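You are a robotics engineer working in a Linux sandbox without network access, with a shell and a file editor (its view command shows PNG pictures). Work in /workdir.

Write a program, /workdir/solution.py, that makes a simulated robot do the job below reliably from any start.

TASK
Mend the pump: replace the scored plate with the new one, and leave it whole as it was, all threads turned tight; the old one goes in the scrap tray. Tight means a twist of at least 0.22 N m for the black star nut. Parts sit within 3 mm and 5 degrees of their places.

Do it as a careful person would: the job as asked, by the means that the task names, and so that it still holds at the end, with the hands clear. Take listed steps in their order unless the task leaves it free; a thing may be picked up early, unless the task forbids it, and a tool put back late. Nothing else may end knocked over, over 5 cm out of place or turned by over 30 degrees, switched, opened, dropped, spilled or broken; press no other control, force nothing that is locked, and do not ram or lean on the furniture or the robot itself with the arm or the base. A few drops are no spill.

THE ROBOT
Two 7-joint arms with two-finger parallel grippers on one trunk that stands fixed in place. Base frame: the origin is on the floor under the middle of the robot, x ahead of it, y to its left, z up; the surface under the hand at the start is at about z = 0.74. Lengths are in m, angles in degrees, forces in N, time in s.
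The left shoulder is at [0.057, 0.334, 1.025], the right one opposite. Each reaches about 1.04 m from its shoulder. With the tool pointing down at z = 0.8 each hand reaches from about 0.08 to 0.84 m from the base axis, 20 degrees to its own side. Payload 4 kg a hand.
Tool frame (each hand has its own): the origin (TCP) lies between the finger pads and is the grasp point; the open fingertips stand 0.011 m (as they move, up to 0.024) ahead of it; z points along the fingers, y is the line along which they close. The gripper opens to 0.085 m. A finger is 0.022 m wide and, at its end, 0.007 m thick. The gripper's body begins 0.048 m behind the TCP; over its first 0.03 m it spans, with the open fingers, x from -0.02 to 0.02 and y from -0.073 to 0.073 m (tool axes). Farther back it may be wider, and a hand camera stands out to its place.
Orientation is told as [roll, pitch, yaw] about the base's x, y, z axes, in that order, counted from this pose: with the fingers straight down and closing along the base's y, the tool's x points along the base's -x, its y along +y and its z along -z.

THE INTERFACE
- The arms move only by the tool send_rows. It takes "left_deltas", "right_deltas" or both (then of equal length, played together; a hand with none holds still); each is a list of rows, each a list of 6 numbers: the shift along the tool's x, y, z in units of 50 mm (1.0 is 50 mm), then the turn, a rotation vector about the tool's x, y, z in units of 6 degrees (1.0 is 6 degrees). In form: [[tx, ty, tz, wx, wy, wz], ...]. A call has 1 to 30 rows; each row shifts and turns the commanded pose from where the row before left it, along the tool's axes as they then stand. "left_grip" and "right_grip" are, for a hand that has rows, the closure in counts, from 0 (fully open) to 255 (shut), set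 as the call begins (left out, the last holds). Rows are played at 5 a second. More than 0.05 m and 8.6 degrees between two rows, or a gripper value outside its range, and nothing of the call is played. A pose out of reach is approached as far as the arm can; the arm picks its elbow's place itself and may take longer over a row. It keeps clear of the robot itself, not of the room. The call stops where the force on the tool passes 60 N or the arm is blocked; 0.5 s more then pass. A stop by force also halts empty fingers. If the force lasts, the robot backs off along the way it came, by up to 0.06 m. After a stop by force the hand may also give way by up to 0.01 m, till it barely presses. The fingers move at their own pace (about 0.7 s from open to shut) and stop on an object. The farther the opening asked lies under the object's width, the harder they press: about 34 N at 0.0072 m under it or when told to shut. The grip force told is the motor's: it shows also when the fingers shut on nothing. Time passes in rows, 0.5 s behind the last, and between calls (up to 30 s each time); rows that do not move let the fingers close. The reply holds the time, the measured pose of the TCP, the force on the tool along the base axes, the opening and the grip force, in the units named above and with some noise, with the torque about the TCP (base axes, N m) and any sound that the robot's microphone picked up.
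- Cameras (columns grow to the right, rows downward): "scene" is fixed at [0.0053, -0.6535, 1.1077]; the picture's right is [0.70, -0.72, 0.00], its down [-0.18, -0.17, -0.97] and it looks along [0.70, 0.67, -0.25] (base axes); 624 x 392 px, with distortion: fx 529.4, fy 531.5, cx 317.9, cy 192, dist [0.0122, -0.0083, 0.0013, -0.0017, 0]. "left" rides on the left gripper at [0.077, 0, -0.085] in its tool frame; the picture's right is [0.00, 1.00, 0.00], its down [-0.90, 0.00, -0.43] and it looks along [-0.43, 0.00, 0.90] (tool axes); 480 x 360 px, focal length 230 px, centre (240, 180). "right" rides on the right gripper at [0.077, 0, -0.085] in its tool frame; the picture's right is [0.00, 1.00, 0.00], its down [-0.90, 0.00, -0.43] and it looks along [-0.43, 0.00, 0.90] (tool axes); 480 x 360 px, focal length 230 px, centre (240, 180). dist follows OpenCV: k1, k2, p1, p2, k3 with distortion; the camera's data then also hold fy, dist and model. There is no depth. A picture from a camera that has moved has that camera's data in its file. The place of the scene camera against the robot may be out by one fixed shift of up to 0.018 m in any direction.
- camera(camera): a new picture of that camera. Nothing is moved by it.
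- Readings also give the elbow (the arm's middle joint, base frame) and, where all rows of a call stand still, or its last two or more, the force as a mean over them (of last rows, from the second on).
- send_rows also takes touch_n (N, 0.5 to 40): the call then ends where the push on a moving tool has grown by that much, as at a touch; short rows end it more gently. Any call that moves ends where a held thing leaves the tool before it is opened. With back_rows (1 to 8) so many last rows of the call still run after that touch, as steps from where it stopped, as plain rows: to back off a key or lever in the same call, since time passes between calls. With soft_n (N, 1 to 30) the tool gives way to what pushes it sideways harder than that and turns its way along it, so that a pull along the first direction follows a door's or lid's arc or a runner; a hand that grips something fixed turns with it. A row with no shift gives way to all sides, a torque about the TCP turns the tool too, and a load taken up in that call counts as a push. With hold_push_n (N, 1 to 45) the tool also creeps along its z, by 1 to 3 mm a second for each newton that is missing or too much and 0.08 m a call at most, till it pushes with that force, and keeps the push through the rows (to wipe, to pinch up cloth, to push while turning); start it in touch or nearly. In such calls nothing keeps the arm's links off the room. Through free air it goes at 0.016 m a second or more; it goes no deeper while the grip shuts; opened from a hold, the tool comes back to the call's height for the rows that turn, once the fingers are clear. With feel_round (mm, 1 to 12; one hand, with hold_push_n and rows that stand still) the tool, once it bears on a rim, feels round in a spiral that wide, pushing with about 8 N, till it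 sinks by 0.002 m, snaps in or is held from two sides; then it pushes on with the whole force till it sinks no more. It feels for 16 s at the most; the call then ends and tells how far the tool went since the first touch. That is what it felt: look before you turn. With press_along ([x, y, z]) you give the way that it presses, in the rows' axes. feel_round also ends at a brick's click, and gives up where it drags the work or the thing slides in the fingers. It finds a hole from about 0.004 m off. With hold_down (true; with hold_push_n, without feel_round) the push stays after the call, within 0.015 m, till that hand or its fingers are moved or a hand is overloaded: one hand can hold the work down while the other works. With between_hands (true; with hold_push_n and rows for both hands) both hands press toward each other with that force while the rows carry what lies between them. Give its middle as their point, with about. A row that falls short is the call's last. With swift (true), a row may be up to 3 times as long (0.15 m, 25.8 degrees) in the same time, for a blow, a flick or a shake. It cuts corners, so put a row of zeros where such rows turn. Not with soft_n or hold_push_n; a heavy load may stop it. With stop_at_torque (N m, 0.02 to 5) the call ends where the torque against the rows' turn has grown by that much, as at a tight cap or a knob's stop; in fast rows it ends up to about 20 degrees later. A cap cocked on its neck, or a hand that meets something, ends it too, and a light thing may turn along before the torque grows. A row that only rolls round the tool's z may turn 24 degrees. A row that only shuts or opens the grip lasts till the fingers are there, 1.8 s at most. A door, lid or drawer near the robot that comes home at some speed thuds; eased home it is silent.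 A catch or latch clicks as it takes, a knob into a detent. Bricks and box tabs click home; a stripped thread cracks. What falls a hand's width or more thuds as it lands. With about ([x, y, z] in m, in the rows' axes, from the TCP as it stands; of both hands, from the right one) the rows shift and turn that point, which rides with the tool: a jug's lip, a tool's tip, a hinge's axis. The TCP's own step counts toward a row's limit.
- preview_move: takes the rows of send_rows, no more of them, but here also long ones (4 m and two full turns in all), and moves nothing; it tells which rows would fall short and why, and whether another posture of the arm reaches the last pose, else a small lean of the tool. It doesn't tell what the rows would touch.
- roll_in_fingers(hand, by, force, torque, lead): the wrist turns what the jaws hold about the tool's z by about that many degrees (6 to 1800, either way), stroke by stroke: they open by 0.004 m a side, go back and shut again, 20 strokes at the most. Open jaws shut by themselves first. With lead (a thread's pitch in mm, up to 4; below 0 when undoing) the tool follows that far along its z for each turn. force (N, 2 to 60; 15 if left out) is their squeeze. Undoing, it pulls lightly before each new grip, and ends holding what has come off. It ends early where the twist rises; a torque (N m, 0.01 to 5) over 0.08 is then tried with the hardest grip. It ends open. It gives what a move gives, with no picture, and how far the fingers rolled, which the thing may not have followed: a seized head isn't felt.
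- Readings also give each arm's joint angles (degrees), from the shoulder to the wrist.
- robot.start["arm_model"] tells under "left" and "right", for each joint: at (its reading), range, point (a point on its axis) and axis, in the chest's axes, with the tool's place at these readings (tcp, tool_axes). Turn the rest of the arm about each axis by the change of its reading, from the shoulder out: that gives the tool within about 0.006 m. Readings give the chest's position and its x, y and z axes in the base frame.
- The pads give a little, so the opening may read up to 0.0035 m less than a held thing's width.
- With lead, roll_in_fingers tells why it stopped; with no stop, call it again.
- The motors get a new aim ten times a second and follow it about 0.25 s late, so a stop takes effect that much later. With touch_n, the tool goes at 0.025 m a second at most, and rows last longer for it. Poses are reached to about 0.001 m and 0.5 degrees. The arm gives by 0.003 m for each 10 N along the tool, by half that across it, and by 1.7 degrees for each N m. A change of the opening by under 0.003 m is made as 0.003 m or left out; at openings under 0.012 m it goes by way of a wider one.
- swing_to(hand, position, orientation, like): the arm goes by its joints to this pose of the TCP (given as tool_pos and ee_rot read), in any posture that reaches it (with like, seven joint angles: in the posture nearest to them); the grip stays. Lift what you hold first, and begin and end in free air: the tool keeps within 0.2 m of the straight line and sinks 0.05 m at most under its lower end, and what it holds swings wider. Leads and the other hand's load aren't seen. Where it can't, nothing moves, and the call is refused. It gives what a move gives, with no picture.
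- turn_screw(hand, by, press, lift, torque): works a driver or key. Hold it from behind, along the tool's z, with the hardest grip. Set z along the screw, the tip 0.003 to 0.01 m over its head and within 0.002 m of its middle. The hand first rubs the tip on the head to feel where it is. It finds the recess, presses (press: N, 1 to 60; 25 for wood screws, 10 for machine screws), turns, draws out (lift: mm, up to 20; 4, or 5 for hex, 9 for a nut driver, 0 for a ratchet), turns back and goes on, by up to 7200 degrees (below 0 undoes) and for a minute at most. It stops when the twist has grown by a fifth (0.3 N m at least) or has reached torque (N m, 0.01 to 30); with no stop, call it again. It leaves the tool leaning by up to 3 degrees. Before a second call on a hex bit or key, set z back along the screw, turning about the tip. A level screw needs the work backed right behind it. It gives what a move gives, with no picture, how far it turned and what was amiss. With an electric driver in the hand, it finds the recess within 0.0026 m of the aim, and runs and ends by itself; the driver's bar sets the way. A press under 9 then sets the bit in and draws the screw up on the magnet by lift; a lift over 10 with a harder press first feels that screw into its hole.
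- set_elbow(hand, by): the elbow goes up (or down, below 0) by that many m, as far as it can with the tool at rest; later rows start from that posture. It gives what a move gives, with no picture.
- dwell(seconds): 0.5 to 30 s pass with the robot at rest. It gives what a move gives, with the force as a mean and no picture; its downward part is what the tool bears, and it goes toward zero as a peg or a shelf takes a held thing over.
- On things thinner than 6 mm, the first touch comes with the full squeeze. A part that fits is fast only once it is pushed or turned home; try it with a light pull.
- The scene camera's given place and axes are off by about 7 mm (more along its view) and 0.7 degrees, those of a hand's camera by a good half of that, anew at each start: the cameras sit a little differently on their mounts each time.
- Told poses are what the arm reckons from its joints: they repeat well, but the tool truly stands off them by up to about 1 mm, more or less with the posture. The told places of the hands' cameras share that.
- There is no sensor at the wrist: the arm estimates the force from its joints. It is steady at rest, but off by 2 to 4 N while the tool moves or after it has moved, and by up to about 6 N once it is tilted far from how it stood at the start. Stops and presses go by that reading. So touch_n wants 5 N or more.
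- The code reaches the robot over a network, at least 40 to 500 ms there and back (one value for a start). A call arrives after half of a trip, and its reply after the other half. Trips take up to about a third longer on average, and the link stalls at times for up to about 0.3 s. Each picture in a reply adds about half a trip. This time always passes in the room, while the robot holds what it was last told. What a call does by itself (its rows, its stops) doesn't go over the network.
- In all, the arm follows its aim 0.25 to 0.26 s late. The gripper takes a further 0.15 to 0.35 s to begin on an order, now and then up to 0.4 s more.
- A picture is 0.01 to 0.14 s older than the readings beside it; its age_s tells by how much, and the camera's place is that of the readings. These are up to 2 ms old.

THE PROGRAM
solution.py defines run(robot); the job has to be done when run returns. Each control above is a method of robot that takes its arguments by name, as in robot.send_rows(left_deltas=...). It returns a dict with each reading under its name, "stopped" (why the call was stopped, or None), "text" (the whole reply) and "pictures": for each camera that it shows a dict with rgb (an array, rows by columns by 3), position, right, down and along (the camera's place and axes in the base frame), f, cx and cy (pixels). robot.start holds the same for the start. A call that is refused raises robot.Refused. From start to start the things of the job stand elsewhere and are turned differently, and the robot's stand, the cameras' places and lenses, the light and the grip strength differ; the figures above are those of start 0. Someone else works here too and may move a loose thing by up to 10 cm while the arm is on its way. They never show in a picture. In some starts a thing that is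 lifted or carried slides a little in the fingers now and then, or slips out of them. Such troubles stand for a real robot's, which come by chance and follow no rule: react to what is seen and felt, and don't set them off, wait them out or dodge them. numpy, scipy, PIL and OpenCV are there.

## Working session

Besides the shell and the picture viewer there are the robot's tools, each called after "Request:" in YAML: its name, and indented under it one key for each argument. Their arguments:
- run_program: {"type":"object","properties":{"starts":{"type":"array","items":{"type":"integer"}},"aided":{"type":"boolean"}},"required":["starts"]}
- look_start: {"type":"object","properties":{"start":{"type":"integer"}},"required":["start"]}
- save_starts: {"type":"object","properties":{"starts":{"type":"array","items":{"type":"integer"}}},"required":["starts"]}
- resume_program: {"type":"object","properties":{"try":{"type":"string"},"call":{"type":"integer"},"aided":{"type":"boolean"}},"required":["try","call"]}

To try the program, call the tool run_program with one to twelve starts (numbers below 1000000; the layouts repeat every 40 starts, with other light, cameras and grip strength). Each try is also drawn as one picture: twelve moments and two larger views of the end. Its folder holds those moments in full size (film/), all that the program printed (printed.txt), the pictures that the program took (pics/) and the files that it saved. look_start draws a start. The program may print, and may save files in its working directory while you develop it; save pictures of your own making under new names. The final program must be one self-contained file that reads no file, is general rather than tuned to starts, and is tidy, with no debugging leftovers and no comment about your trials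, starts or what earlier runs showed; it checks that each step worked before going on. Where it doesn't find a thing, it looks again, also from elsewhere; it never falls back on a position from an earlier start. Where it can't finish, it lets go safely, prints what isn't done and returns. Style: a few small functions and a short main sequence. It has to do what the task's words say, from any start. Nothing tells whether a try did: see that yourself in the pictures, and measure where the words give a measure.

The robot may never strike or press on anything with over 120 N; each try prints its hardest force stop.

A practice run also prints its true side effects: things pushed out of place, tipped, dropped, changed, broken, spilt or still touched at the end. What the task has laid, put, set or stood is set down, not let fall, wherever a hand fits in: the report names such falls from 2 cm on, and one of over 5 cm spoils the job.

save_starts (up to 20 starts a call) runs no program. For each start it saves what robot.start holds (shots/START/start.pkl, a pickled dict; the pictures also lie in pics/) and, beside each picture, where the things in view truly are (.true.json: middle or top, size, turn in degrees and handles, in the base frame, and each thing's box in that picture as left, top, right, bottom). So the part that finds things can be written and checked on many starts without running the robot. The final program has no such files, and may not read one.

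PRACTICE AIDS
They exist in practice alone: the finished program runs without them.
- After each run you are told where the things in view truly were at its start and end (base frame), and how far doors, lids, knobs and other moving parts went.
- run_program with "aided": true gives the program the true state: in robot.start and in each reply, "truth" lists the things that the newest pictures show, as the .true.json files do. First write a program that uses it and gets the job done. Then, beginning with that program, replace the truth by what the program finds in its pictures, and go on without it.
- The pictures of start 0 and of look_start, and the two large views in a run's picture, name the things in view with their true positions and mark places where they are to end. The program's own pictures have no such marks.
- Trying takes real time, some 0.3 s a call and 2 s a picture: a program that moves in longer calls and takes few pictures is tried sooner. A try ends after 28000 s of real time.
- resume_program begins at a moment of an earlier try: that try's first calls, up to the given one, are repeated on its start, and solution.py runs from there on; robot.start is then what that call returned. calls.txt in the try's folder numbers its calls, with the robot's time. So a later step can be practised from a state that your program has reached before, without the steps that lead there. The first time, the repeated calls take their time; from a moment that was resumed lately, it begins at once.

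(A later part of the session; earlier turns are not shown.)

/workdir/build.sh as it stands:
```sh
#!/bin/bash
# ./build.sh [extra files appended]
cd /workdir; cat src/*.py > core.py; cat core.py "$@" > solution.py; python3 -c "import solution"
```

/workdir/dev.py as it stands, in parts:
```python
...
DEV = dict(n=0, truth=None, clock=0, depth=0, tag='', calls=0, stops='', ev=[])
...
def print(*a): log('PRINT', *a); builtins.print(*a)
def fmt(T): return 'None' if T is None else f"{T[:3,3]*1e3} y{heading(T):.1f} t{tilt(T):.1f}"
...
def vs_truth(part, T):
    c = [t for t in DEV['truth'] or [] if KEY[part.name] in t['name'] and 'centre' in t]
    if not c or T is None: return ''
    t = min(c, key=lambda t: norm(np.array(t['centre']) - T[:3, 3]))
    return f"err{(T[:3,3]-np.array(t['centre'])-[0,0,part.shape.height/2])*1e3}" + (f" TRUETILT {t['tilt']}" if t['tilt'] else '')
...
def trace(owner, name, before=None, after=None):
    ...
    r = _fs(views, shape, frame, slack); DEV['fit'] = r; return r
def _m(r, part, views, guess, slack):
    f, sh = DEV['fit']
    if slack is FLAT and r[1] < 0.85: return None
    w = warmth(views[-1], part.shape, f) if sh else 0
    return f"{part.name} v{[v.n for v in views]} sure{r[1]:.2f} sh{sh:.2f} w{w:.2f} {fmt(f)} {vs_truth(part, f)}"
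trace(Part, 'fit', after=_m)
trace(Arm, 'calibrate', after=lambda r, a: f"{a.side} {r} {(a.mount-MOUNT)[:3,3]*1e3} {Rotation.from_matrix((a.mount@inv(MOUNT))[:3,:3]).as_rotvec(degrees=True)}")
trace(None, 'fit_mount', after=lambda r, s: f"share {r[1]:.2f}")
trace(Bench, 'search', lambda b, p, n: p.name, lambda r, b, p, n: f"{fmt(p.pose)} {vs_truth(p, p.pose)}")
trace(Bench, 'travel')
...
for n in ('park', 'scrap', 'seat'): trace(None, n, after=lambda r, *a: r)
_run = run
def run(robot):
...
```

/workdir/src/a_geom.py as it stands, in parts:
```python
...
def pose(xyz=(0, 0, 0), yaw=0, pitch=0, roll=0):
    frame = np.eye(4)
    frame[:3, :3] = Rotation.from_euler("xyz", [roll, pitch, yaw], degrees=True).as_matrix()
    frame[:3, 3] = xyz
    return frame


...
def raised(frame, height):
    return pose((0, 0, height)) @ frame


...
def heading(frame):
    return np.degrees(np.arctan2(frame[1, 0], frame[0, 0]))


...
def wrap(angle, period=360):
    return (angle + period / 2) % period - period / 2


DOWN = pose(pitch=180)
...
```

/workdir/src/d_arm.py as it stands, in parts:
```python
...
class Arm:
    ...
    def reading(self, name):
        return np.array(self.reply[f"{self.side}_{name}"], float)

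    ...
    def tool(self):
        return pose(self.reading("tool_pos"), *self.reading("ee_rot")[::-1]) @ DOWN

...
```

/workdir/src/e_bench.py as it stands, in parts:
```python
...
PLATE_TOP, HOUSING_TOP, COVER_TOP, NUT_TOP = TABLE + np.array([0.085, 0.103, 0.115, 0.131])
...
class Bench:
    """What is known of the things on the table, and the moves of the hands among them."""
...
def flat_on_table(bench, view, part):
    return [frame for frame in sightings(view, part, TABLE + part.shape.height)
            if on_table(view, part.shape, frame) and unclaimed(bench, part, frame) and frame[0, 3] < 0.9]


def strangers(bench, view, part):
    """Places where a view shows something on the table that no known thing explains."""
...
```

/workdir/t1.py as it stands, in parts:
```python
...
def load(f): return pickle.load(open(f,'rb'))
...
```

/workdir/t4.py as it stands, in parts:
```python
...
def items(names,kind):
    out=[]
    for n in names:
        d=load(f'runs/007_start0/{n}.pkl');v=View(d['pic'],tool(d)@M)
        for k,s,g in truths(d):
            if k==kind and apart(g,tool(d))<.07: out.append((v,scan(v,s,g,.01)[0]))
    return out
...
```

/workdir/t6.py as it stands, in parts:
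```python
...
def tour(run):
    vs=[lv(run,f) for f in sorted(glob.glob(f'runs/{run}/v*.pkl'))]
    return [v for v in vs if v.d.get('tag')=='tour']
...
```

```bash
cd /workdir && cat src/f_skills.py
```

```text
# ---------------------------------------------------------------- handling the parts

TIGHT = 0.4  # N m at the wrist


def over_pegs(part, frame):
    """How far above a pose on the pump a part is free of its studs or shaft."""
    pegs = ROTOR_TOP if part.shape is ROTOR else STUD_TOP
    return max(0, pegs + part.shape.height - frame[2, 3])


def behind_pump(bench, points):
    """How far points reach into the space where the leaflet leans."""
    return np.max(points[:, 0] - bench.pump[0, 3] - 0.08 - 0.5 * (points[:, 2] - TABLE), initial=0)


def plan_grip(bench, arm, part):
    """The grip and opening that leave the most room round the hand, and that room."""
    shape = part.shape
    if part.on_pegs():
        return tool_for(arm, shape, part.pose), shape.width + (0.008 if shape is ROTOR else 0.014), 1
    shifts = np.arange(-0.04, 0.041, 0.01) if shape.outline is SLAB else [0]
    options = []
    for (rank, frame), shift, lift, spare in product(enumerate(turns_of(arm, shape, part.pose)), shifts,
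                                                     (0, shape.boss or 0.003), (0.016, 0.008)):
        tool = arm.leaning(frame @ pose((shift, 0, lift)) @ grip_on(shape))
        hand = hand_points(shape.width + spare)
        points = apply(tool, np.vstack([hand, hand - [0, 0, 0.02]]))
        beside, above = bench.distances(points, part)
        room = np.maximum(beside, 3 * above + 0.003).min()
        twisted = abs(wrap(heading(frame) - 120 * arm.sign)) > 145
        merit = (min(room, 0.008) - 0.05 * abs(shift) - 0.5 * lift + 0.1 * spare - 0.0002 * rank
                 - 0.1 * behind_pump(bench, points) - twisted)
        options.append((merit, tool, shape.width + spare, room))
    return max(options, key=lambda option: option[0])[1:]


def drag(bench, arm, part):
    """Press on a part with the shut fingertips and draw it into the open, or off its edge."""
    middle, normal = pose(apply(part.pose, part.shape.core).mean(axis=0)), part.pose[:2, 2]
    rim = apply(part.pose, part.shape.rim[::3, :3])

    def merit(way):
        squeeze = min(bench.room(rim + share * way, part).min() for share in (0.25, 0.5, 0.75, 1))
        return (min(bench.elbow_room(part, pose(way) @ part.pose), 0.03) + 3 * min(squeeze + 0.002, 0)
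                + 0.05 * min(abs(way[:2] @ normal) / 0.05, 1) * abs(way[:2] @ normal) / norm(way)
                - 0.05 * norm(way) - 0.3 * behind_pump(bench, rim + way))

    way = max((apply(pose(yaw=turn), (length, 0, 0)) for turn in range(0, 360, 15)
               for length in (0.025, 0.05, 0.08, 0.12)), key=merit)
    hand = hand_points(0)
    tools = [raised(middle, fingertip(0)) @ pose(yaw=yaw * arm.sign) @ DOWN for yaw in range(0, 241, 15)]
    tool = max(tools, key=lambda tool: min(min(bench.room(apply(pose(share * way) @ tool, hand) + [0, 0, 0.01], part).min()
                                               for share in (0, 1)), 0.01) - 0.1 * behind_pump(bench, apply(tool, hand)))
    above = raised(tool, rim[:, 2].max() - middle[2, 3] + 0.025)
    arm.open_to(0)
    bench.travel(arm, raised(above, max(0, bench.clear_height(hand, above, part) - above[2, 3])))
    arm.feel_to(raised(tool, -0.005), 6)
    arm.move(arm.leaning(pose(way) @ arm.tool), 0.005, hold_push_n=8)
    part.pose = pose(way) @ part.pose


def roll(arm, **options):
    arm.reply = arm.robot.roll_in_fingers(hand=arm.side, **options)
    return arm.reply["stopped"] or ""


def pick(bench, arm, part, tool, gap):
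    """Close on a part, undo it if it is a nut on its stud, and lift it clear."""
    arm.open_to(gap)
    bench.travel(arm, tool @ pose((0, 0, -HOVER)))
    if arm.feel_to(tool @ pose((0, 0, -0.02)), still=1) > 0.003 or arm.feel_to(tool) > 0.003:
        raise Lost("the fingers met something")
    hold = inv(arm.tool) @ part.pose
    hold = hold @ pose(yaw=-round(wrap(heading(DOWN @ hold)) / part.shape.period) * part.shape.period)
    if part.shape is NUT and part.on_pegs():
        if not any("come off" in roll(arm, by=-1800, lead=-1, force=30) for _ in range(6)):
            raise Failed("a star nut did not come off")
    if not arm.shut_on(part, hold):
        raise Lost("the jaws missed it")
    on_pump = apart(part.pose, bench.pump) < 0.07 and part.pose[2, 3] > PLATE_TOP - 0.005
    arm.rise(0.004 + on_pump * over_pegs(part, arm.tool @ hold), 0.005)
    arm.rise(0.015 if on_pump else 0.03)


def turn_over(bench, giver):
    """Pass a nut to the other hand, face to face, which turns it over; gives the hand that has it."""
    part, taker = giver.part, bench.other_arm(giver)

    def facing(arm, side, lean):
        return pose((0.44, side * arm.sign, 0.87), roll=-lean * arm.sign) @ pose(yaw=40 + 40 * arm.sign) @ DOWN

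    bench.travel(giver, facing(giver, 0.12, 0))
    giver.move(facing(giver, 0.02, 90), still=2)
    taker.open_to(0.052)
    taker.move(facing(taker, 0.08, 90))
    top = apply(giver.tool @ giver.hold, (0, 0, NUT.boss - NUT.height))
    grip = pose(top - taker.tool[:3, 3]) @ taker.tool @ inv(DOWN) @ grip_on(NUT)
    taker.move(grip @ pose((0, 0, -0.025)), 0.01, still=2)
    taker.feel_to(grip)
    if taker.shut_on(part, inv(grip_on(NUT))):
        giver.let_go(0.052)
        part.inverted = False
    holder = taker if taker.part else giver
    bench.other_arm(holder).back_off(0.07)
    return holder


def fetch(bench, part, arm):
    """Take a part from wherever it is, with the given arm if that reaches; gives the arm that has it."""
    arm = arm if part.on_pegs() or bench.reaches(arm, part.pose) else bench.nearest_arm(part.pose)
    for _ in range(3 * (tilt(part.pose) < 45)):
        thought = part.pose
        if not look(bench, arm, part, thought, level(plan_grip(bench, arm, part)[0] @ DOWN) @ DOWN):
            raise Lost("it is not where it was")
        if norm((part.pose - thought)[:3, 3]) < 0.008:
            break
    tool, gap, room = plan_grip(bench, arm, part)
    if room < 0.002 or tilt(part.pose) > 45:
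        drag(bench, arm, part)
        raise Lost("it had to be moved for a grip")
    pick(bench, arm, part, tool, gap)
    return turn_over(bench, arm) if part.inverted else arm


def holds_squarely(arm):
    off = arm.hold @ grip_on(arm.part.shape)
    return abs(off[0, 3]) < 0.012 and abs(off[2, 3]) < 0.0025 and tilt(off) < 3 and not arm.part.inverted


def look_in_hand(arm):
    """Measure how the held part sits between the fingers."""
    part, view, thought = arm.part, arm.view(), arm.tool @ arm.hold
    guess, _ = scan(view, part.shape, thought, 0.012)[0]
    turn = heading(inv(thought) @ guess)
    guess = guess @ pose(yaw=wrap(turn, part.shape.period) - turn)
    frame, sure = max((part.fit([view], start, HELD) for start in (thought, guess)), key=lambda fit: fit[1])
    if sure > 1.2:
        arm.hold = inv(arm.tool) @ frame


def carry_over(bench, arm, goal, height):
    """Bring the held part over a goal; gives the like-looking goal that suits the arm."""
    goal = turns_of(arm, arm.part.shape, goal)[0]
    bench.travel(arm, raised(goal, height) @ inv(arm.hold))
    look_in_hand(arm)
    return goal


def lower(arm, goal, stages=()):
    """Lower the held part onto a goal, settling at some heights; gives how far it stays above."""
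    tool = goal @ inv(arm.hold)
    if all(arm.feel_to(raised(tool, height), still=2) < 0.003 for height in stages):
        arm.feel_to(raised(tool, -0.008), 6)
    return (arm.tool @ arm.hold - goal)[2, 3]


def release(arm):
    arm.let_go(arm.part.shape.width + 0.009)
    arm.back_off(HOVER)


def park(bench, arm, takers):
    """Set the held part down on the table, where the takers reach it."""
    part, refused = arm.part, []
    while len(refused) < 4:
        spot = carry_over(bench, arm, bench.free_spot(part, takers, refused), 0.035)
        if lower(arm, spot) < 0.007:
            release(arm)
            part.pose = pose((*part.pose[:2, 3], spot[2, 3]), heading(part.pose))
            return
        refused.append(spot)
        arm.rise(0.03)
    raise Failed("no free place was found on the table")


def lay_in_tray(bench, arm):
    tray = level(bench.tray.pose)
    goal = carry_over(bench, arm, raised(tray, TRAY_FLOOR + PLATE.height - tray[2, 3]), 0.06)
    if lower(arm, goal) < 0.014:
        release(arm)
    else:
        arm.rise(0.06)


def seat(bench, arm):
    """Fit the held part in its place on the pump and look at it there, or else lift it off again."""
    part = arm.part
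    free, allowed = over_pegs(part, part.home), 0.0073 if part.shape is NUT else 0.0025
    goal = carry_over(bench, arm, part.home, free + 0.015)
    above = lower(arm, goal, free + np.array([0.008, 0.004, 0.002]))
    for _ in range(4):
        if above > allowed:
            arm.send([[0.0] * 6] * 5, hold_push_n=10, feel_round=2.5)
            above = (arm.tool @ arm.hold - goal)[2, 3]
    if above > allowed:
        arm.rise(max(0, free - above) + 0.015, 0.005)
        return
    tight = True
    if part.shape is NUT:
        arm.part = None
        tight = any("torque" in roll(arm, by=1800, lead=1, force=20, torque=TIGHT) for _ in range(5))
        arm.back_off(HOVER)
    else:
        release(arm)
    part.pose = goal
    find(bench, part, arm)
    if part.seated() and not tight:
        raise Failed("a star nut did not get tight")


def handle(bench, part, arm, deliver, done):
    """Fetch a part and deliver it with an arm, by way of the table if need be, until that is done."""
    for _ in range(12):
        try:
            holder = fetch(bench, part, arm)
            if deliver and holder is arm and holds_squarely(arm):
                deliver(bench, arm)
            if holder.part:
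                park(bench, holder, [holder, arm])
        except Lost:
            for hand in bench.arms:
                if apart(hand.tool, hand.rest) > 0.03:
                    hand.back_off(HOVER)
            search(bench, part, part.pose)
        if done():
            return
    raise Failed(f"the {part.name} could not be put in its place")


# ---------------------------------------------------------------- the job

def take_off(bench, part):
    handle(bench, part, part.arm, None, part.on_table)


def put_on(bench, part):
    handle(bench, part, part.arm, seat, part.seated)


def scrap(bench, plate):
    arm = bench.nearest_arm(bench.tray.pose)

    def in_tray():
        find(bench, bench.tray, arm)
        if apart(plate.pose, bench.tray.pose) < 0.12:
            find(bench, plate, arm)
        corners = apply(inv(bench.tray.pose) @ plate.pose, PLATE.rim[:, :3])
        return (abs(corners[:, :2]) < [0.086, 0.056]).all() and corners[:, 2].max() < -0.005

    if not bench.reaches(arm, plate.pose):
        handle(bench, plate, plate.arm, lambda bench, holder: park(bench, holder, bench.arms), plate.on_table)
    handle(bench, plate, arm, lay_in_tray, in_tray)


def clear_hands(bench):
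    """Set down what is still held, and take both hands away."""
    for arm in sorted(bench.arms, key=lambda arm: -apart(arm.tool, arm.rest)):
        try:
            if arm.part:
                park(bench, arm, [arm])
            bench.travel(arm, arm.rest)
        except (Failed, Lost, arm.robot.Refused) as trouble:
            print(f"The {arm.side} hand is not clear: {trouble}.")


def run(robot):
    bench = Bench(robot)
    try:
        survey(bench)
        for part in (*bench.nuts, bench.cover, bench.housing):
            take_off(bench, part)
        find_rotors(bench)
        for rotor in bench.rotors:
            take_off(bench, rotor)
        scrap(bench, bench.old_plate)
        for part in (bench.new_plate, *bench.rotors[::-1], bench.housing, bench.cover, *bench.nuts):
            put_on(bench, part)
        print("The pump is mended.")
    except (Failed, robot.Refused) as trouble:
        print(f"Not done: {trouble}.")
    clear_hands(bench)
```

```bash
cd /workdir && python3 - <<'E'
s=open('dev.py').read()
i=s.index("trace(Bench, 'search'")
j=s.index("_run = run")
new='''trace(None, 'search', lambda b, p, n: p.name, lambda r, b, p, n: f"{fmt(p.pose)} inv{int(p.inverted)} {vs_truth(p, p.pose)}")
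trace(None, 'inspect', lambda b, p, pl: f"{p.name} {fmt(pl)}", lambda r, b, p, pl: r)
trace(None, 'look', after=lambda r, b, a, p, g, t=None: f"{a.side} {p.name} {r} v{DEV['n']} {fmt(p.pose if r else g)} inv{int(p.inverted)} sure {DEV['ev']} {vs_truth(p, p.pose if r else g)}")
_rec = recognise
def recognise(*a):
    DEV['sures'] = []; r = _rec(*a); DEV['ev'] = np.round(DEV['sures'][:8], 2).tolist(); return r
trace(Bench, 'travel')
trace(Arm, 'unwind', lambda a: f"{a.side} {a.reading('joint angles')}", lambda r, a: f"{a.reading('joint angles')}")
trace(None, 'measure_pump', after=lambda r, b, g: f"{r and r.side} {fmt(b.pump)} {DEV['sures'][-2:]}")
trace(None, 'find_rotors', after=lambda r, b: f"{[fmt(r.pose) for r in b.rotors]} {DEV['sures'][-2:]}")
trace(None, 'handle', lambda b, p, a, d, done: f"{p.name} {a.side} {d and d.__name__}")
trace(None, 'fetch')
trace(None, 'drag', lambda b, a, p: f"{a.side} {fmt(p.pose)}", lambda r, b, a, p: fmt(p.pose))
trace(None, 'turn_over', lambda b, a: a.side, lambda r, b, a: r.side)
trace(None, 'pick', lambda b, a, p, t, g: f"{a.side} grip {(inv(p.pose)@t)[:3,3]*1e3} y{heading(t@DOWN):.0f} open {g*1e3:.0f}", lambda r, b, a, p, t, g: f"gap {a.gap*1e3:.1f}")
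trace(None, 'look_in_hand', after=lambda r, a: f"v{DEV['n']} {DEV['sures'][-2:]} gap {a.gap*1e3:.1f} {fmt(DOWN @ a.hold)}")
trace(None, 'lower', after=lambda r, a, g, *f: f"above {r*1e3:.1f} off {(a.tool@a.hold-g)[:2,3]*1e3} yaw {wrap(heading(a.tool@a.hold)-heading(g)):.1f} F {a.reading('wrist_force')}")
trace(None, 'park', after=lambda r, b, a, t: fmt(a.tool))
trace(None, 'strangers', after=lambda r, b, v, p: f"v{v.n} {[(f[:2,3]*1e3).round().tolist() for f in r]}")
'''
s=s[:i]+new+s[j:]
i=s.index("def _m(r, part")
j=s.index("trace(Arm, 'calibrate'")
s=s[:i]+'''def _m(r, part, views, guess, slack):
    DEV.setdefault('sures', []).append(round(float(r[1]), 2))
trace(Part, 'fit', after=_m)
'''+s[j:]
open('dev.py','w').write(s)
E
./build.sh dev.py && cat lg.sh && cat dv.py && cat t6.py | head -40; python3 -c "
import pickle;L=pickle.load(open('layouts.pkl','rb'));print(type(L),len(L));print(L[0] if isinstance(L,list) else list(L.items())[0])"
```

```text
#!/bin/bash
sed -e "s/, 'stopped in row.*//; s/\[ */[/g; s/\([^] ]\)  */\1 /g; s/; the commanded pose.*//; s/stopped in row [0-9]* //" runs/$1/log.txt | grep -v "changed by as much" | cut -c1-${2:-170}
from core import *
import pickle,glob,time,sys
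np.set_printoptions(suppress=True,precision=2,linewidth=200)
def lv(run,n):
    d=pickle.load(open(f'runs/{run}/v{n:03d}.pkl' if isinstance(n,int) else n,'rb'))
    v=View(dict(rgb=d['rgb'],f=d['f'],cx=240,cy=180),d['tool'],d['mount'],d['gap']);v.d=d;v.n=n;return v
KEY={'scrap tray':TRAY,'new plate':PLATE,'scored plate':PLATE,'steel rotor housing':HOUSING,'clear pump cover':COVER,'blue rotor':ROTOR,'black star nut':NUT}
def truths(v):
    for t in v.d['truth'] or []:
        if t['name'] in KEY:
            s=KEY[t['name']];yield t['name'],s,pose(np.array(t['centre'])+[0,0,s.height/2],t['yaw']+45*(s is ROTOR)),t
def im(v,k=2): return cv2.resize(v.d['rgb'],None,fx=k,fy=k,interpolation=cv2.INTER_CUBIC)
def dots(v,P,img,k=2,col=(255,0,0)):
    for u,w in v.project(P):
        if abs(u)<2e3 and abs(w)<2e3: cv2.circle(img,(int((u+.5)*k*16-8),int((w+.5)*k*16-8)),10,col,-1,cv2.LINE_AA,4)
    return img
def draw(v,s,f,img,k=2,col=(255,0,0)): return dots(v,apply(f,s.edges((inv(f)@v.eye)[:3,3])[:,:3]),img,k,col)
def save(f,img): cv2.imwrite(f,np.ascontiguousarray(img[...,::-1]))
def sheet(f,ims,cols):
    ims=list(ims)+[ims[0]*0]*(-len(ims)%cols)
    save(f,np.vstack([np.hstack(ims[i:i+cols]) for i in range(0,len(ims),cols)]))
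def show(run,ns,cols=4,k=1,f='v/a.png'):
    ims=[]
    for n in ns:
        i=im(lv(*n) if isinstance(n,tuple) else lv(run,n),k);cv2.putText(i,str(n),(4,14),0,.5,(255,255,0),1);ims.append(i)
    sheet(f,ims,cols)
if __name__=='__main__': show(sys.argv[1],[int(x) for x in sys.argv[2:]],min(4,len(sys.argv)-2),1 if len(sys.argv)>4 else 2)
from dv import *
def tour(run):
    vs=[lv(run,f) for f in sorted(glob.glob(f'runs/{run}/v*.pkl'))]
    return [v for v in vs if v.d.get('tag')=='tour']
if __name__=='__main__':
  ims=[]
  for run in ('012_start4','012_start31'):
    xs=np.arange(1.15,0.1,-0.002);ys=np.arange(0.8,-0.8,-0.002)
    Y,X=np.meshgrid(ys,xs);G=np.dstack([X,Y,0*X+TABLE])
    out=np.zeros(G.shape,np.float32);best=np.full(X.shape,1e9)
    for v in tour(run):
        d=norm(G-v.eye[:3,3],axis=2)+1e9*~v.shows(G)*2+1e9*2*(apply(inv(v.eye),G)[...,2]<0.01)
        m=d<best;out[m]=v.sample(v.project(G))[m];best[m]=d[m]
    out=out.clip(0,255).astype(np.uint8)
    for x in np.arange(.2,1.11,.1): cv2.putText(out,'%.1f'%x,(0,int((1.15-x)/.002)+4),0,.4,(255,255,0))
    for y in np.arange(-.7,.71,.1): cv2.putText(out,'%.1f'%y,(int((.8-y)/.002)-10,520),0,.4,(255,255,0))
    ims.append(out)
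  sheet('v/a.png',ims,2)
<class 'dict'> 40
(0, {'new plate': {'name': 'new plate', 'centre': [0.512, 0.179, 0.745], 'size': [0.124, 0.054, 0.01], 'yaw': 77.0, 'tilt': 0, 'foot_top_z': [0.74, 0.75], 'box': [161, 248, 207, 276]}, 'blue rotor': {'name': 'blue rotor', 'centre': [0.69, 0.053, 0.834], 'size': [0.04, 0.04, 0.017], 'yaw': -45.0, 'tilt': 0, 'foot_top_z': [0.825, 0.842], 'box': [289, 204, 308, 209]}, 'steel rotor housing': {'name': 'steel rotor housing', 'centre': [0.69, 0.07, 0.834], 'size': [0.124, 0.054, 0.018], 'yaw': -90.0, 'tilt': 0, 'foot_top_z': [0.825, 0.843], 'box': [264, 197, 321, 222]}, 'clear pump cover': {'name': 'clear pump cover', 'centre': [0.69, 0.07, 0.849], 'size': [0.124, 0.054, 0.012], 'yaw': -90.0, 'tilt': 0, 'foot_top_z': [0.843, 0.855], 'box': [264, 191, 321, 212]}, 'black star nut': {'name': 'black star nut', 'centre': [0.69, 0.02, 0.863], 'size': [0.034, 0.032, 0.016], 'yaw': -90.0, 'tilt': 0, 'foot_top_z': [0.855, 0.871], 'box': [301, 192, 320, 204]}, 'scored plate': {'name': 'scored plate', 'centre': [0.69, 0.07, 0.82], 'size': [0.124, 0.054, 0.01], 'yaw': -90.0, 'tilt': 0, 'foot_top_z': [0.815, 0.825], 'box': [265, 211, 321, 227]}, 'pump scrap': {'name': 'pump scrap', 'top': [0.692, -0.203, 0.744], 'size': [0.164, 0.104], 'yaw': -73.0}, 'scrap tray': {'name': 'scrap tray', 'centre': [0.692, -0.203, 0.755], 'size': [0.17, 0.11, 0.03], 'yaw': -73.0, 'tilt': 0, 'foot_top_z': [0.74, 0.77], 'box': [350, 260, 469, 320]}})
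```

```bash
cd /workdir && cat > t9.py <<'E'
# offline: table sightings + strangers on tour views
from t6 import *
L=pickle.load(open('layouts.pkl','rb'))
class R: start={}
for st in map(int,sys.argv[1:]):
    vs=tour(f'012_start{st}'); b=Bench(R); l=L[st]
    b.pump=pose(np.array(l['scored plate']['centre'])*[1,1,0]+[0,0,NUT_TOP],-90)
    for part, top in ((b.old_plate, PLATE_TOP), (b.housing, HOUSING_TOP), (b.cover, COVER_TOP)):
        part.pose = part.home = raised(b.pump, top - NUT_TOP)
    for n,x in zip(b.nuts,(.05,-.05)): n.pose=b.pump@pose((x,0,0))
    print(st,'plate',l['new plate']['centre'],'tray',l['scrap tray']['centre'],len(vs))
    for v in vs:
        t=time.time()
        a=[(f[:2,3]*1e3).round().tolist() for f in flat_on_table(b,v,b.new_plate)]
        c=[(f[:2,3]*1e3).round().tolist() for f in flat_on_table(b,v,b.tray)]
        s=[(f[:2,3]*1e3).round().tolist() for f in strangers(b,v,b.tray)]
        print('  ',v.d['side'][0],v.tool[:2,3],'plate',a,'tray',c,'str',s,'%.1fs'%(time.time()-t))
E
python3 t9.py 4 31 28 2>&1 | cut -c1-200
```

```text
4 plate [0.638, 0.167, 0.745] tray [0.634, -0.307, 0.755] 12
   l [0.63 0.06] plate [[638.0, 167.0]] tray [] str [[634.0, 168.0]] 3.4s
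   l [0.47 0.1 ] plate [[639.0, 167.0], [521.0, -21.0], [381.0, -22.0]] tray [] str [[380.0, -19.0], [459.0, -160.0], [461.0, 141.0]] 2.7s
   l [0.7 0.2] plate [[638.0, 168.0]] tray [] str [[640.0, 162.0], [459.0, 140.0]] 2.8s
   l [0.63 0.26] plate [[638.0, 167.0]] tray [] str [[635.0, 170.0]] 2.8s
   l [0.47 0.36] plate [] tray [] str [[460.0, 140.0]] 2.5s
   l [0.66 0.44] plate [] tray [] str [] 2.4s
   r [ 0.63 -0.06] plate [[637.0, 167.0]] tray [[631.0, -307.0]] str [[633.0, 165.0]] 3.4s
   r [ 0.47 -0.1 ] plate [[520.0, -20.0], [380.0, -16.0]] tray [[617.0, -299.0]] str [[379.0, -20.0], [399.0, -260.0], [458.0, -160.0], [459.0, 141.0], [499.0, -261.0], [510.0, -47.0], [515.0, 33.0], 
   r [ 0.7 -0.2] plate [] tray [[634.0, -307.0]] str [[526.0, -72.0], [458.0, -159.0], [402.0, -258.0], [501.0, -259.0]] 3.2s
   r [ 0.63 -0.26] plate [] tray [[633.0, -308.0]] str [[628.0, -313.0]] 2.9s
   r [ 0.47 -0.36] plate [] tray [[631.0, -310.0]] str [[399.0, -259.0], [458.0, -159.0], [499.0, -260.0], [505.0, -47.0], [514.0, -65.0], [536.0, -32.0], [536.0, -8.0]] 3.3s
   r [ 0.66 -0.44] plate [] tray [[633.0, -307.0]] str [] 3.4s
31 plate [0.589, 0.165, 0.745] tray [0.696, -0.129, 0.755] 12
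   l [0.63 0.06] plate [[573.0, 216.0]] tray [[700.0, -130.0]] str [[697.0, -136.0]] 2.9s
   l [0.47 0.1 ] plate [[573.0, 217.0], [462.0, -20.0], [567.0, 389.0]] tray [] str [[381.0, 200.0], [381.0, 338.0], [460.0, -9.0], [444.0, -41.0], [461.0, 141.0], [462.0, 262.0], [563.0, 385.0], [588
   l [0.7 0.2] plate [[571.0, 219.0]] tray [] str [[458.0, 142.0], [574.0, 213.0], [458.0, 264.0]] 2.9s
   l [0.63 0.26] plate [[573.0, 217.0], [564.0, 384.0]] tray [] str [] 2.5s
   l [0.47 0.36] plate [[573.0, 217.0], [567.0, 381.0]] tray [] str [[381.0, 201.0], [381.0, 339.0], [462.0, 140.0], [462.0, 261.0], [564.0, 379.0]] 2.9s
   l [0.66 0.44] plate [[560.0, 382.0]] tray [] str [] 3.3s
   r [ 0.63 -0.06] plate [] tray [[697.0, -130.0]] str [[695.0, -134.0]] 3.7s
   r [ 0.47 -0.1 ] plate [[460.0, -21.0]] tray [[697.0, -130.0]] str [[454.0, -37.0], [459.0, 140.0], [567.0, 213.0], [702.0, -132.0]] 3.9s
   r [ 0.7 -0.2] plate [] tray [[695.0, -128.0]] str [] 3.6s
   r [ 0.63 -0.26] plate [] tray [[695.0, -129.0]] str [[694.0, -123.0]] 3.4s
   r [ 0.47 -0.36] plate [] tray [] str [] 3.3s
   r [ 0.66 -0.44] plate [] tray [] str [] 3.3s
28 plate [0.727, 0.103, 0.745] tray [0.67, -0.1, 0.755] 0
```

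Request:
run_program:
  starts: [0,2,11,28]
  aided: true

```text
start 0: the program ran to its end; ended at 240 s after 145 calls; force stops 0; side effects: none; picture: runs/016_start0/film.png
truly, at the start (base frame, m): new plate middle [0.512, 0.179, 0.745], turned 77.0 degrees; blue rotor middle [0.69, 0.087, 0.834], turned -90.0 degrees; blue rotor middle [0.69, 0.053, 0.834], turned -45.0 degrees; steel rotor housing middle [0.69, 0.07, 0.834], turned -90.0 degrees; clear pump cover middle [0.69, 0.07, 0.849], turned -90.0 degrees; black star nut middle [0.69, 0.12, 0.863], turned -90.0 degrees; black star nut middle [0.69, 0.02, 0.863], turned -90.0 degrees; scored plate middle [0.69, 0.07, 0.82], turned -90.0 degrees; pump scrap top [0.692, -0.203, 0.744], turned -73.0 degrees; scrap tray middle [0.692, -0.203, 0.755], turned -73.0 degrees
truly, at the end (base frame, m): new plate middle [0.512, 0.179, 0.745], turned 77.0 degrees; blue rotor middle [0.69, 0.087, 0.834], turned -90.0 degrees; blue rotor middle [0.69, 0.053, 0.834], turned -45.0 degrees; steel rotor housing middle [0.69, 0.07, 0.834], turned -90.0 degrees; clear pump cover middle [0.69, 0.07, 0.849], turned -90.0 degrees; black star nut middle [0.69, 0.12, 0.863], turned -90.0 degrees; black star nut middle [0.69, 0.02, 0.863], turned -90.0 degrees; scored plate middle [0.69, 0.07, 0.82], turned -90.0 degrees; scrap tray middle [0.692, -0.203, 0.755], turned -73.0 degrees; batter pump leaflet middle [0.889, 0.168, 0.873], turned -101.0 degrees
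^^^^^^^^^^^^^^^^^^^^^^^^^
  File "solution.py", line 151, in sample
    return cv2.remap(self.rgb, pixels, None, cv2.INTER_CUBIC, borderMode=cv2.BORDER_REPLICATE)
           ~~~~~~~~~^^^^^^^^^^^^^^^^^^^^^^^^^^^^^^^^^^^^^^^^^^^^^^^^^^^^^^^^^^^^^^^^^^^^^^^^^^
cv2.error: OpenCV(4.12.0) /io/opencv/modules/imgproc/src/imgwarp.cpp:1703: error: (-215:Assertion failed) !_map1.empty() in function 'remap'

start 2: the program ran to its end; ended at 1488 s after 446 calls; force stops 0; side effects: none; picture: runs/016_start2/film.png
truly, at the start (base frame, m): new plate middle [0.62, 0.239, 0.745], turned 157.0 degrees; blue rotor middle [0.64, 0.037, 0.834], turned -90.0 degrees; blue rotor middle [0.64, 0.003, 0.834], turned -45.0 degrees; steel rotor housing middle [0.64, 0.02, 0.834], turned -90.0 degrees; clear pump cover middle [0.64, 0.02, 0.849], turned -90.0 degrees; black star nut middle [0.64, 0.07, 0.863], turned -90.0 degrees; black star nut middle [0.64, -0.03, 0.863], turned -90.0 degrees; scored plate middle [0.64, 0.02, 0.82], turned -90.0 degrees; pump scrap top [0.588, -0.231, 0.744], turned -124.0 degrees; scrap tray middle [0.588, -0.231, 0.755], turned -124.0 degrees
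truly, at the end (base frame, m): new plate middle [0.64, 0.02, 0.82], turned 90.0 degrees; blue rotor middle [0.64, 0.037, 0.834], turned -90.0 degrees; blue rotor middle [0.64, 0.003, 0.834], turned -45.0 degrees; steel rotor housing middle [0.64, 0.02, 0.834], turned -90.0 degrees; clear pump cover middle [0.64, 0.02, 0.849], turned -90.0 degrees; black star nut middle [0.64, 0.07, 0.863], turned 56.0 degrees; black star nut middle [0.64, -0.03, 0.863], turned 52.0 degrees; scored plate middle [0.589, -0.231, 0.749], turned -125.0 degrees; pump scrap top [0.588, -0.231, 0.744], turned -124.0 degrees; scrap tray middle [0.588, -0.231, 0.755], turned -124.0 degrees
The pump is mended.

start 11: the program ran to its end; ended at 2713 s after 1419 calls; force stops 0; side effects: none; picture: runs/016_start11/film.png
truly, at the start (base frame, m): new plate middle [0.644, 0.202, 0.745], turned -160.0 degrees; blue rotor middle [0.64, 0.037, 0.834], turned -90.0 degrees; blue rotor middle [0.64, 0.003, 0.834], turned -45.0 degrees; steel rotor housing middle [0.64, 0.02, 0.834], turned -90.0 degrees; clear pump cover middle [0.64, 0.02, 0.849], turned -90.0 degrees; black star nut middle [0.64, 0.07, 0.863], turned -90.0 degrees; black star nut middle [0.64, -0.03, 0.863], turned -90.0 degrees; scored plate middle [0.64, 0.02, 0.82], turned -90.0 degrees; pump scrap top [0.793, -0.243, 0.744], turned -99.0 degrees; scrap tray middle [0.793, -0.243, 0.755], turned -99.0 degrees
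truly, at the end (base frame, m): new plate middle [0.644, 0.202, 0.745], turned -160.0 degrees; blue rotor middle [0.47, -0.021, 0.749], turned -45.0 degrees; blue rotor middle [0.549, 0.281, 0.749], turned -45.0 degrees; steel rotor housing middle [0.35, 0.039, 0.749], turned -90.0 degrees; clear pump cover middle [0.43, 0.3, 0.746], turned -90.0 degrees; black star nut middle [0.49, 0.08, 0.748], turned 121.0 degrees; black star nut middle [0.43, 0.161, 0.748], turned 121.0 degrees; scored plate middle [0.431, -0.16, 0.745], turned -90.0 degrees; pump scrap top [0.864, -0.294, 0.744], turned -141.0 degrees
Not done: the scored plate could not be put in its place.

start 28: the program ran to its end; ended at 1552 s after 538 calls; force stops 0; side effects: none; picture: runs/016_start28/film.png
truly, at the start (base frame, m): new plate middle [0.727, 0.103, 0.745], turned 88.0 degrees; blue rotor middle [0.64, 0.137, 0.834], turned -90.0 degrees; blue rotor middle [0.64, 0.103, 0.834], turned -45.0 degrees; steel rotor housing middle [0.64, 0.12, 0.834], turned -90.0 degrees; clear pump cover middle [0.64, 0.12, 0.849], turned -90.0 degrees; black star nut middle [0.64, 0.17, 0.863], turned -90.0 degrees; black star nut middle [0.64, 0.07, 0.863], turned -90.0 degrees; scored plate middle [0.64, 0.12, 0.82], turned -90.0 degrees; pump scrap top [0.67, -0.1, 0.744], turned -79.0 degrees; scrap tray middle [0.67, -0.1, 0.755], turned -79.0 degrees
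truly, at the end (base frame, m): new plate middle [0.64, 0.12, 0.82], turned 90.0 degrees; blue rotor middle [0.64, 0.137, 0.834], turned -90.0 degrees; blue rotor middle [0.64, 0.103, 0.834], turned -45.0 degrees; steel rotor housing middle [0.64, 0.12, 0.834], turned -90.0 degrees; clear pump cover middle [0.64, 0.12, 0.849], turned -90.0 degrees; black star nut middle [0.64, 0.17, 0.863], turned 54.0 degrees; black star nut middle [0.64, 0.07, 0.863], turned 52.0 degrees; scrap tray middle [0.67, -0.1, 0.755], turned -79.0 degrees
The pump is mended.
```

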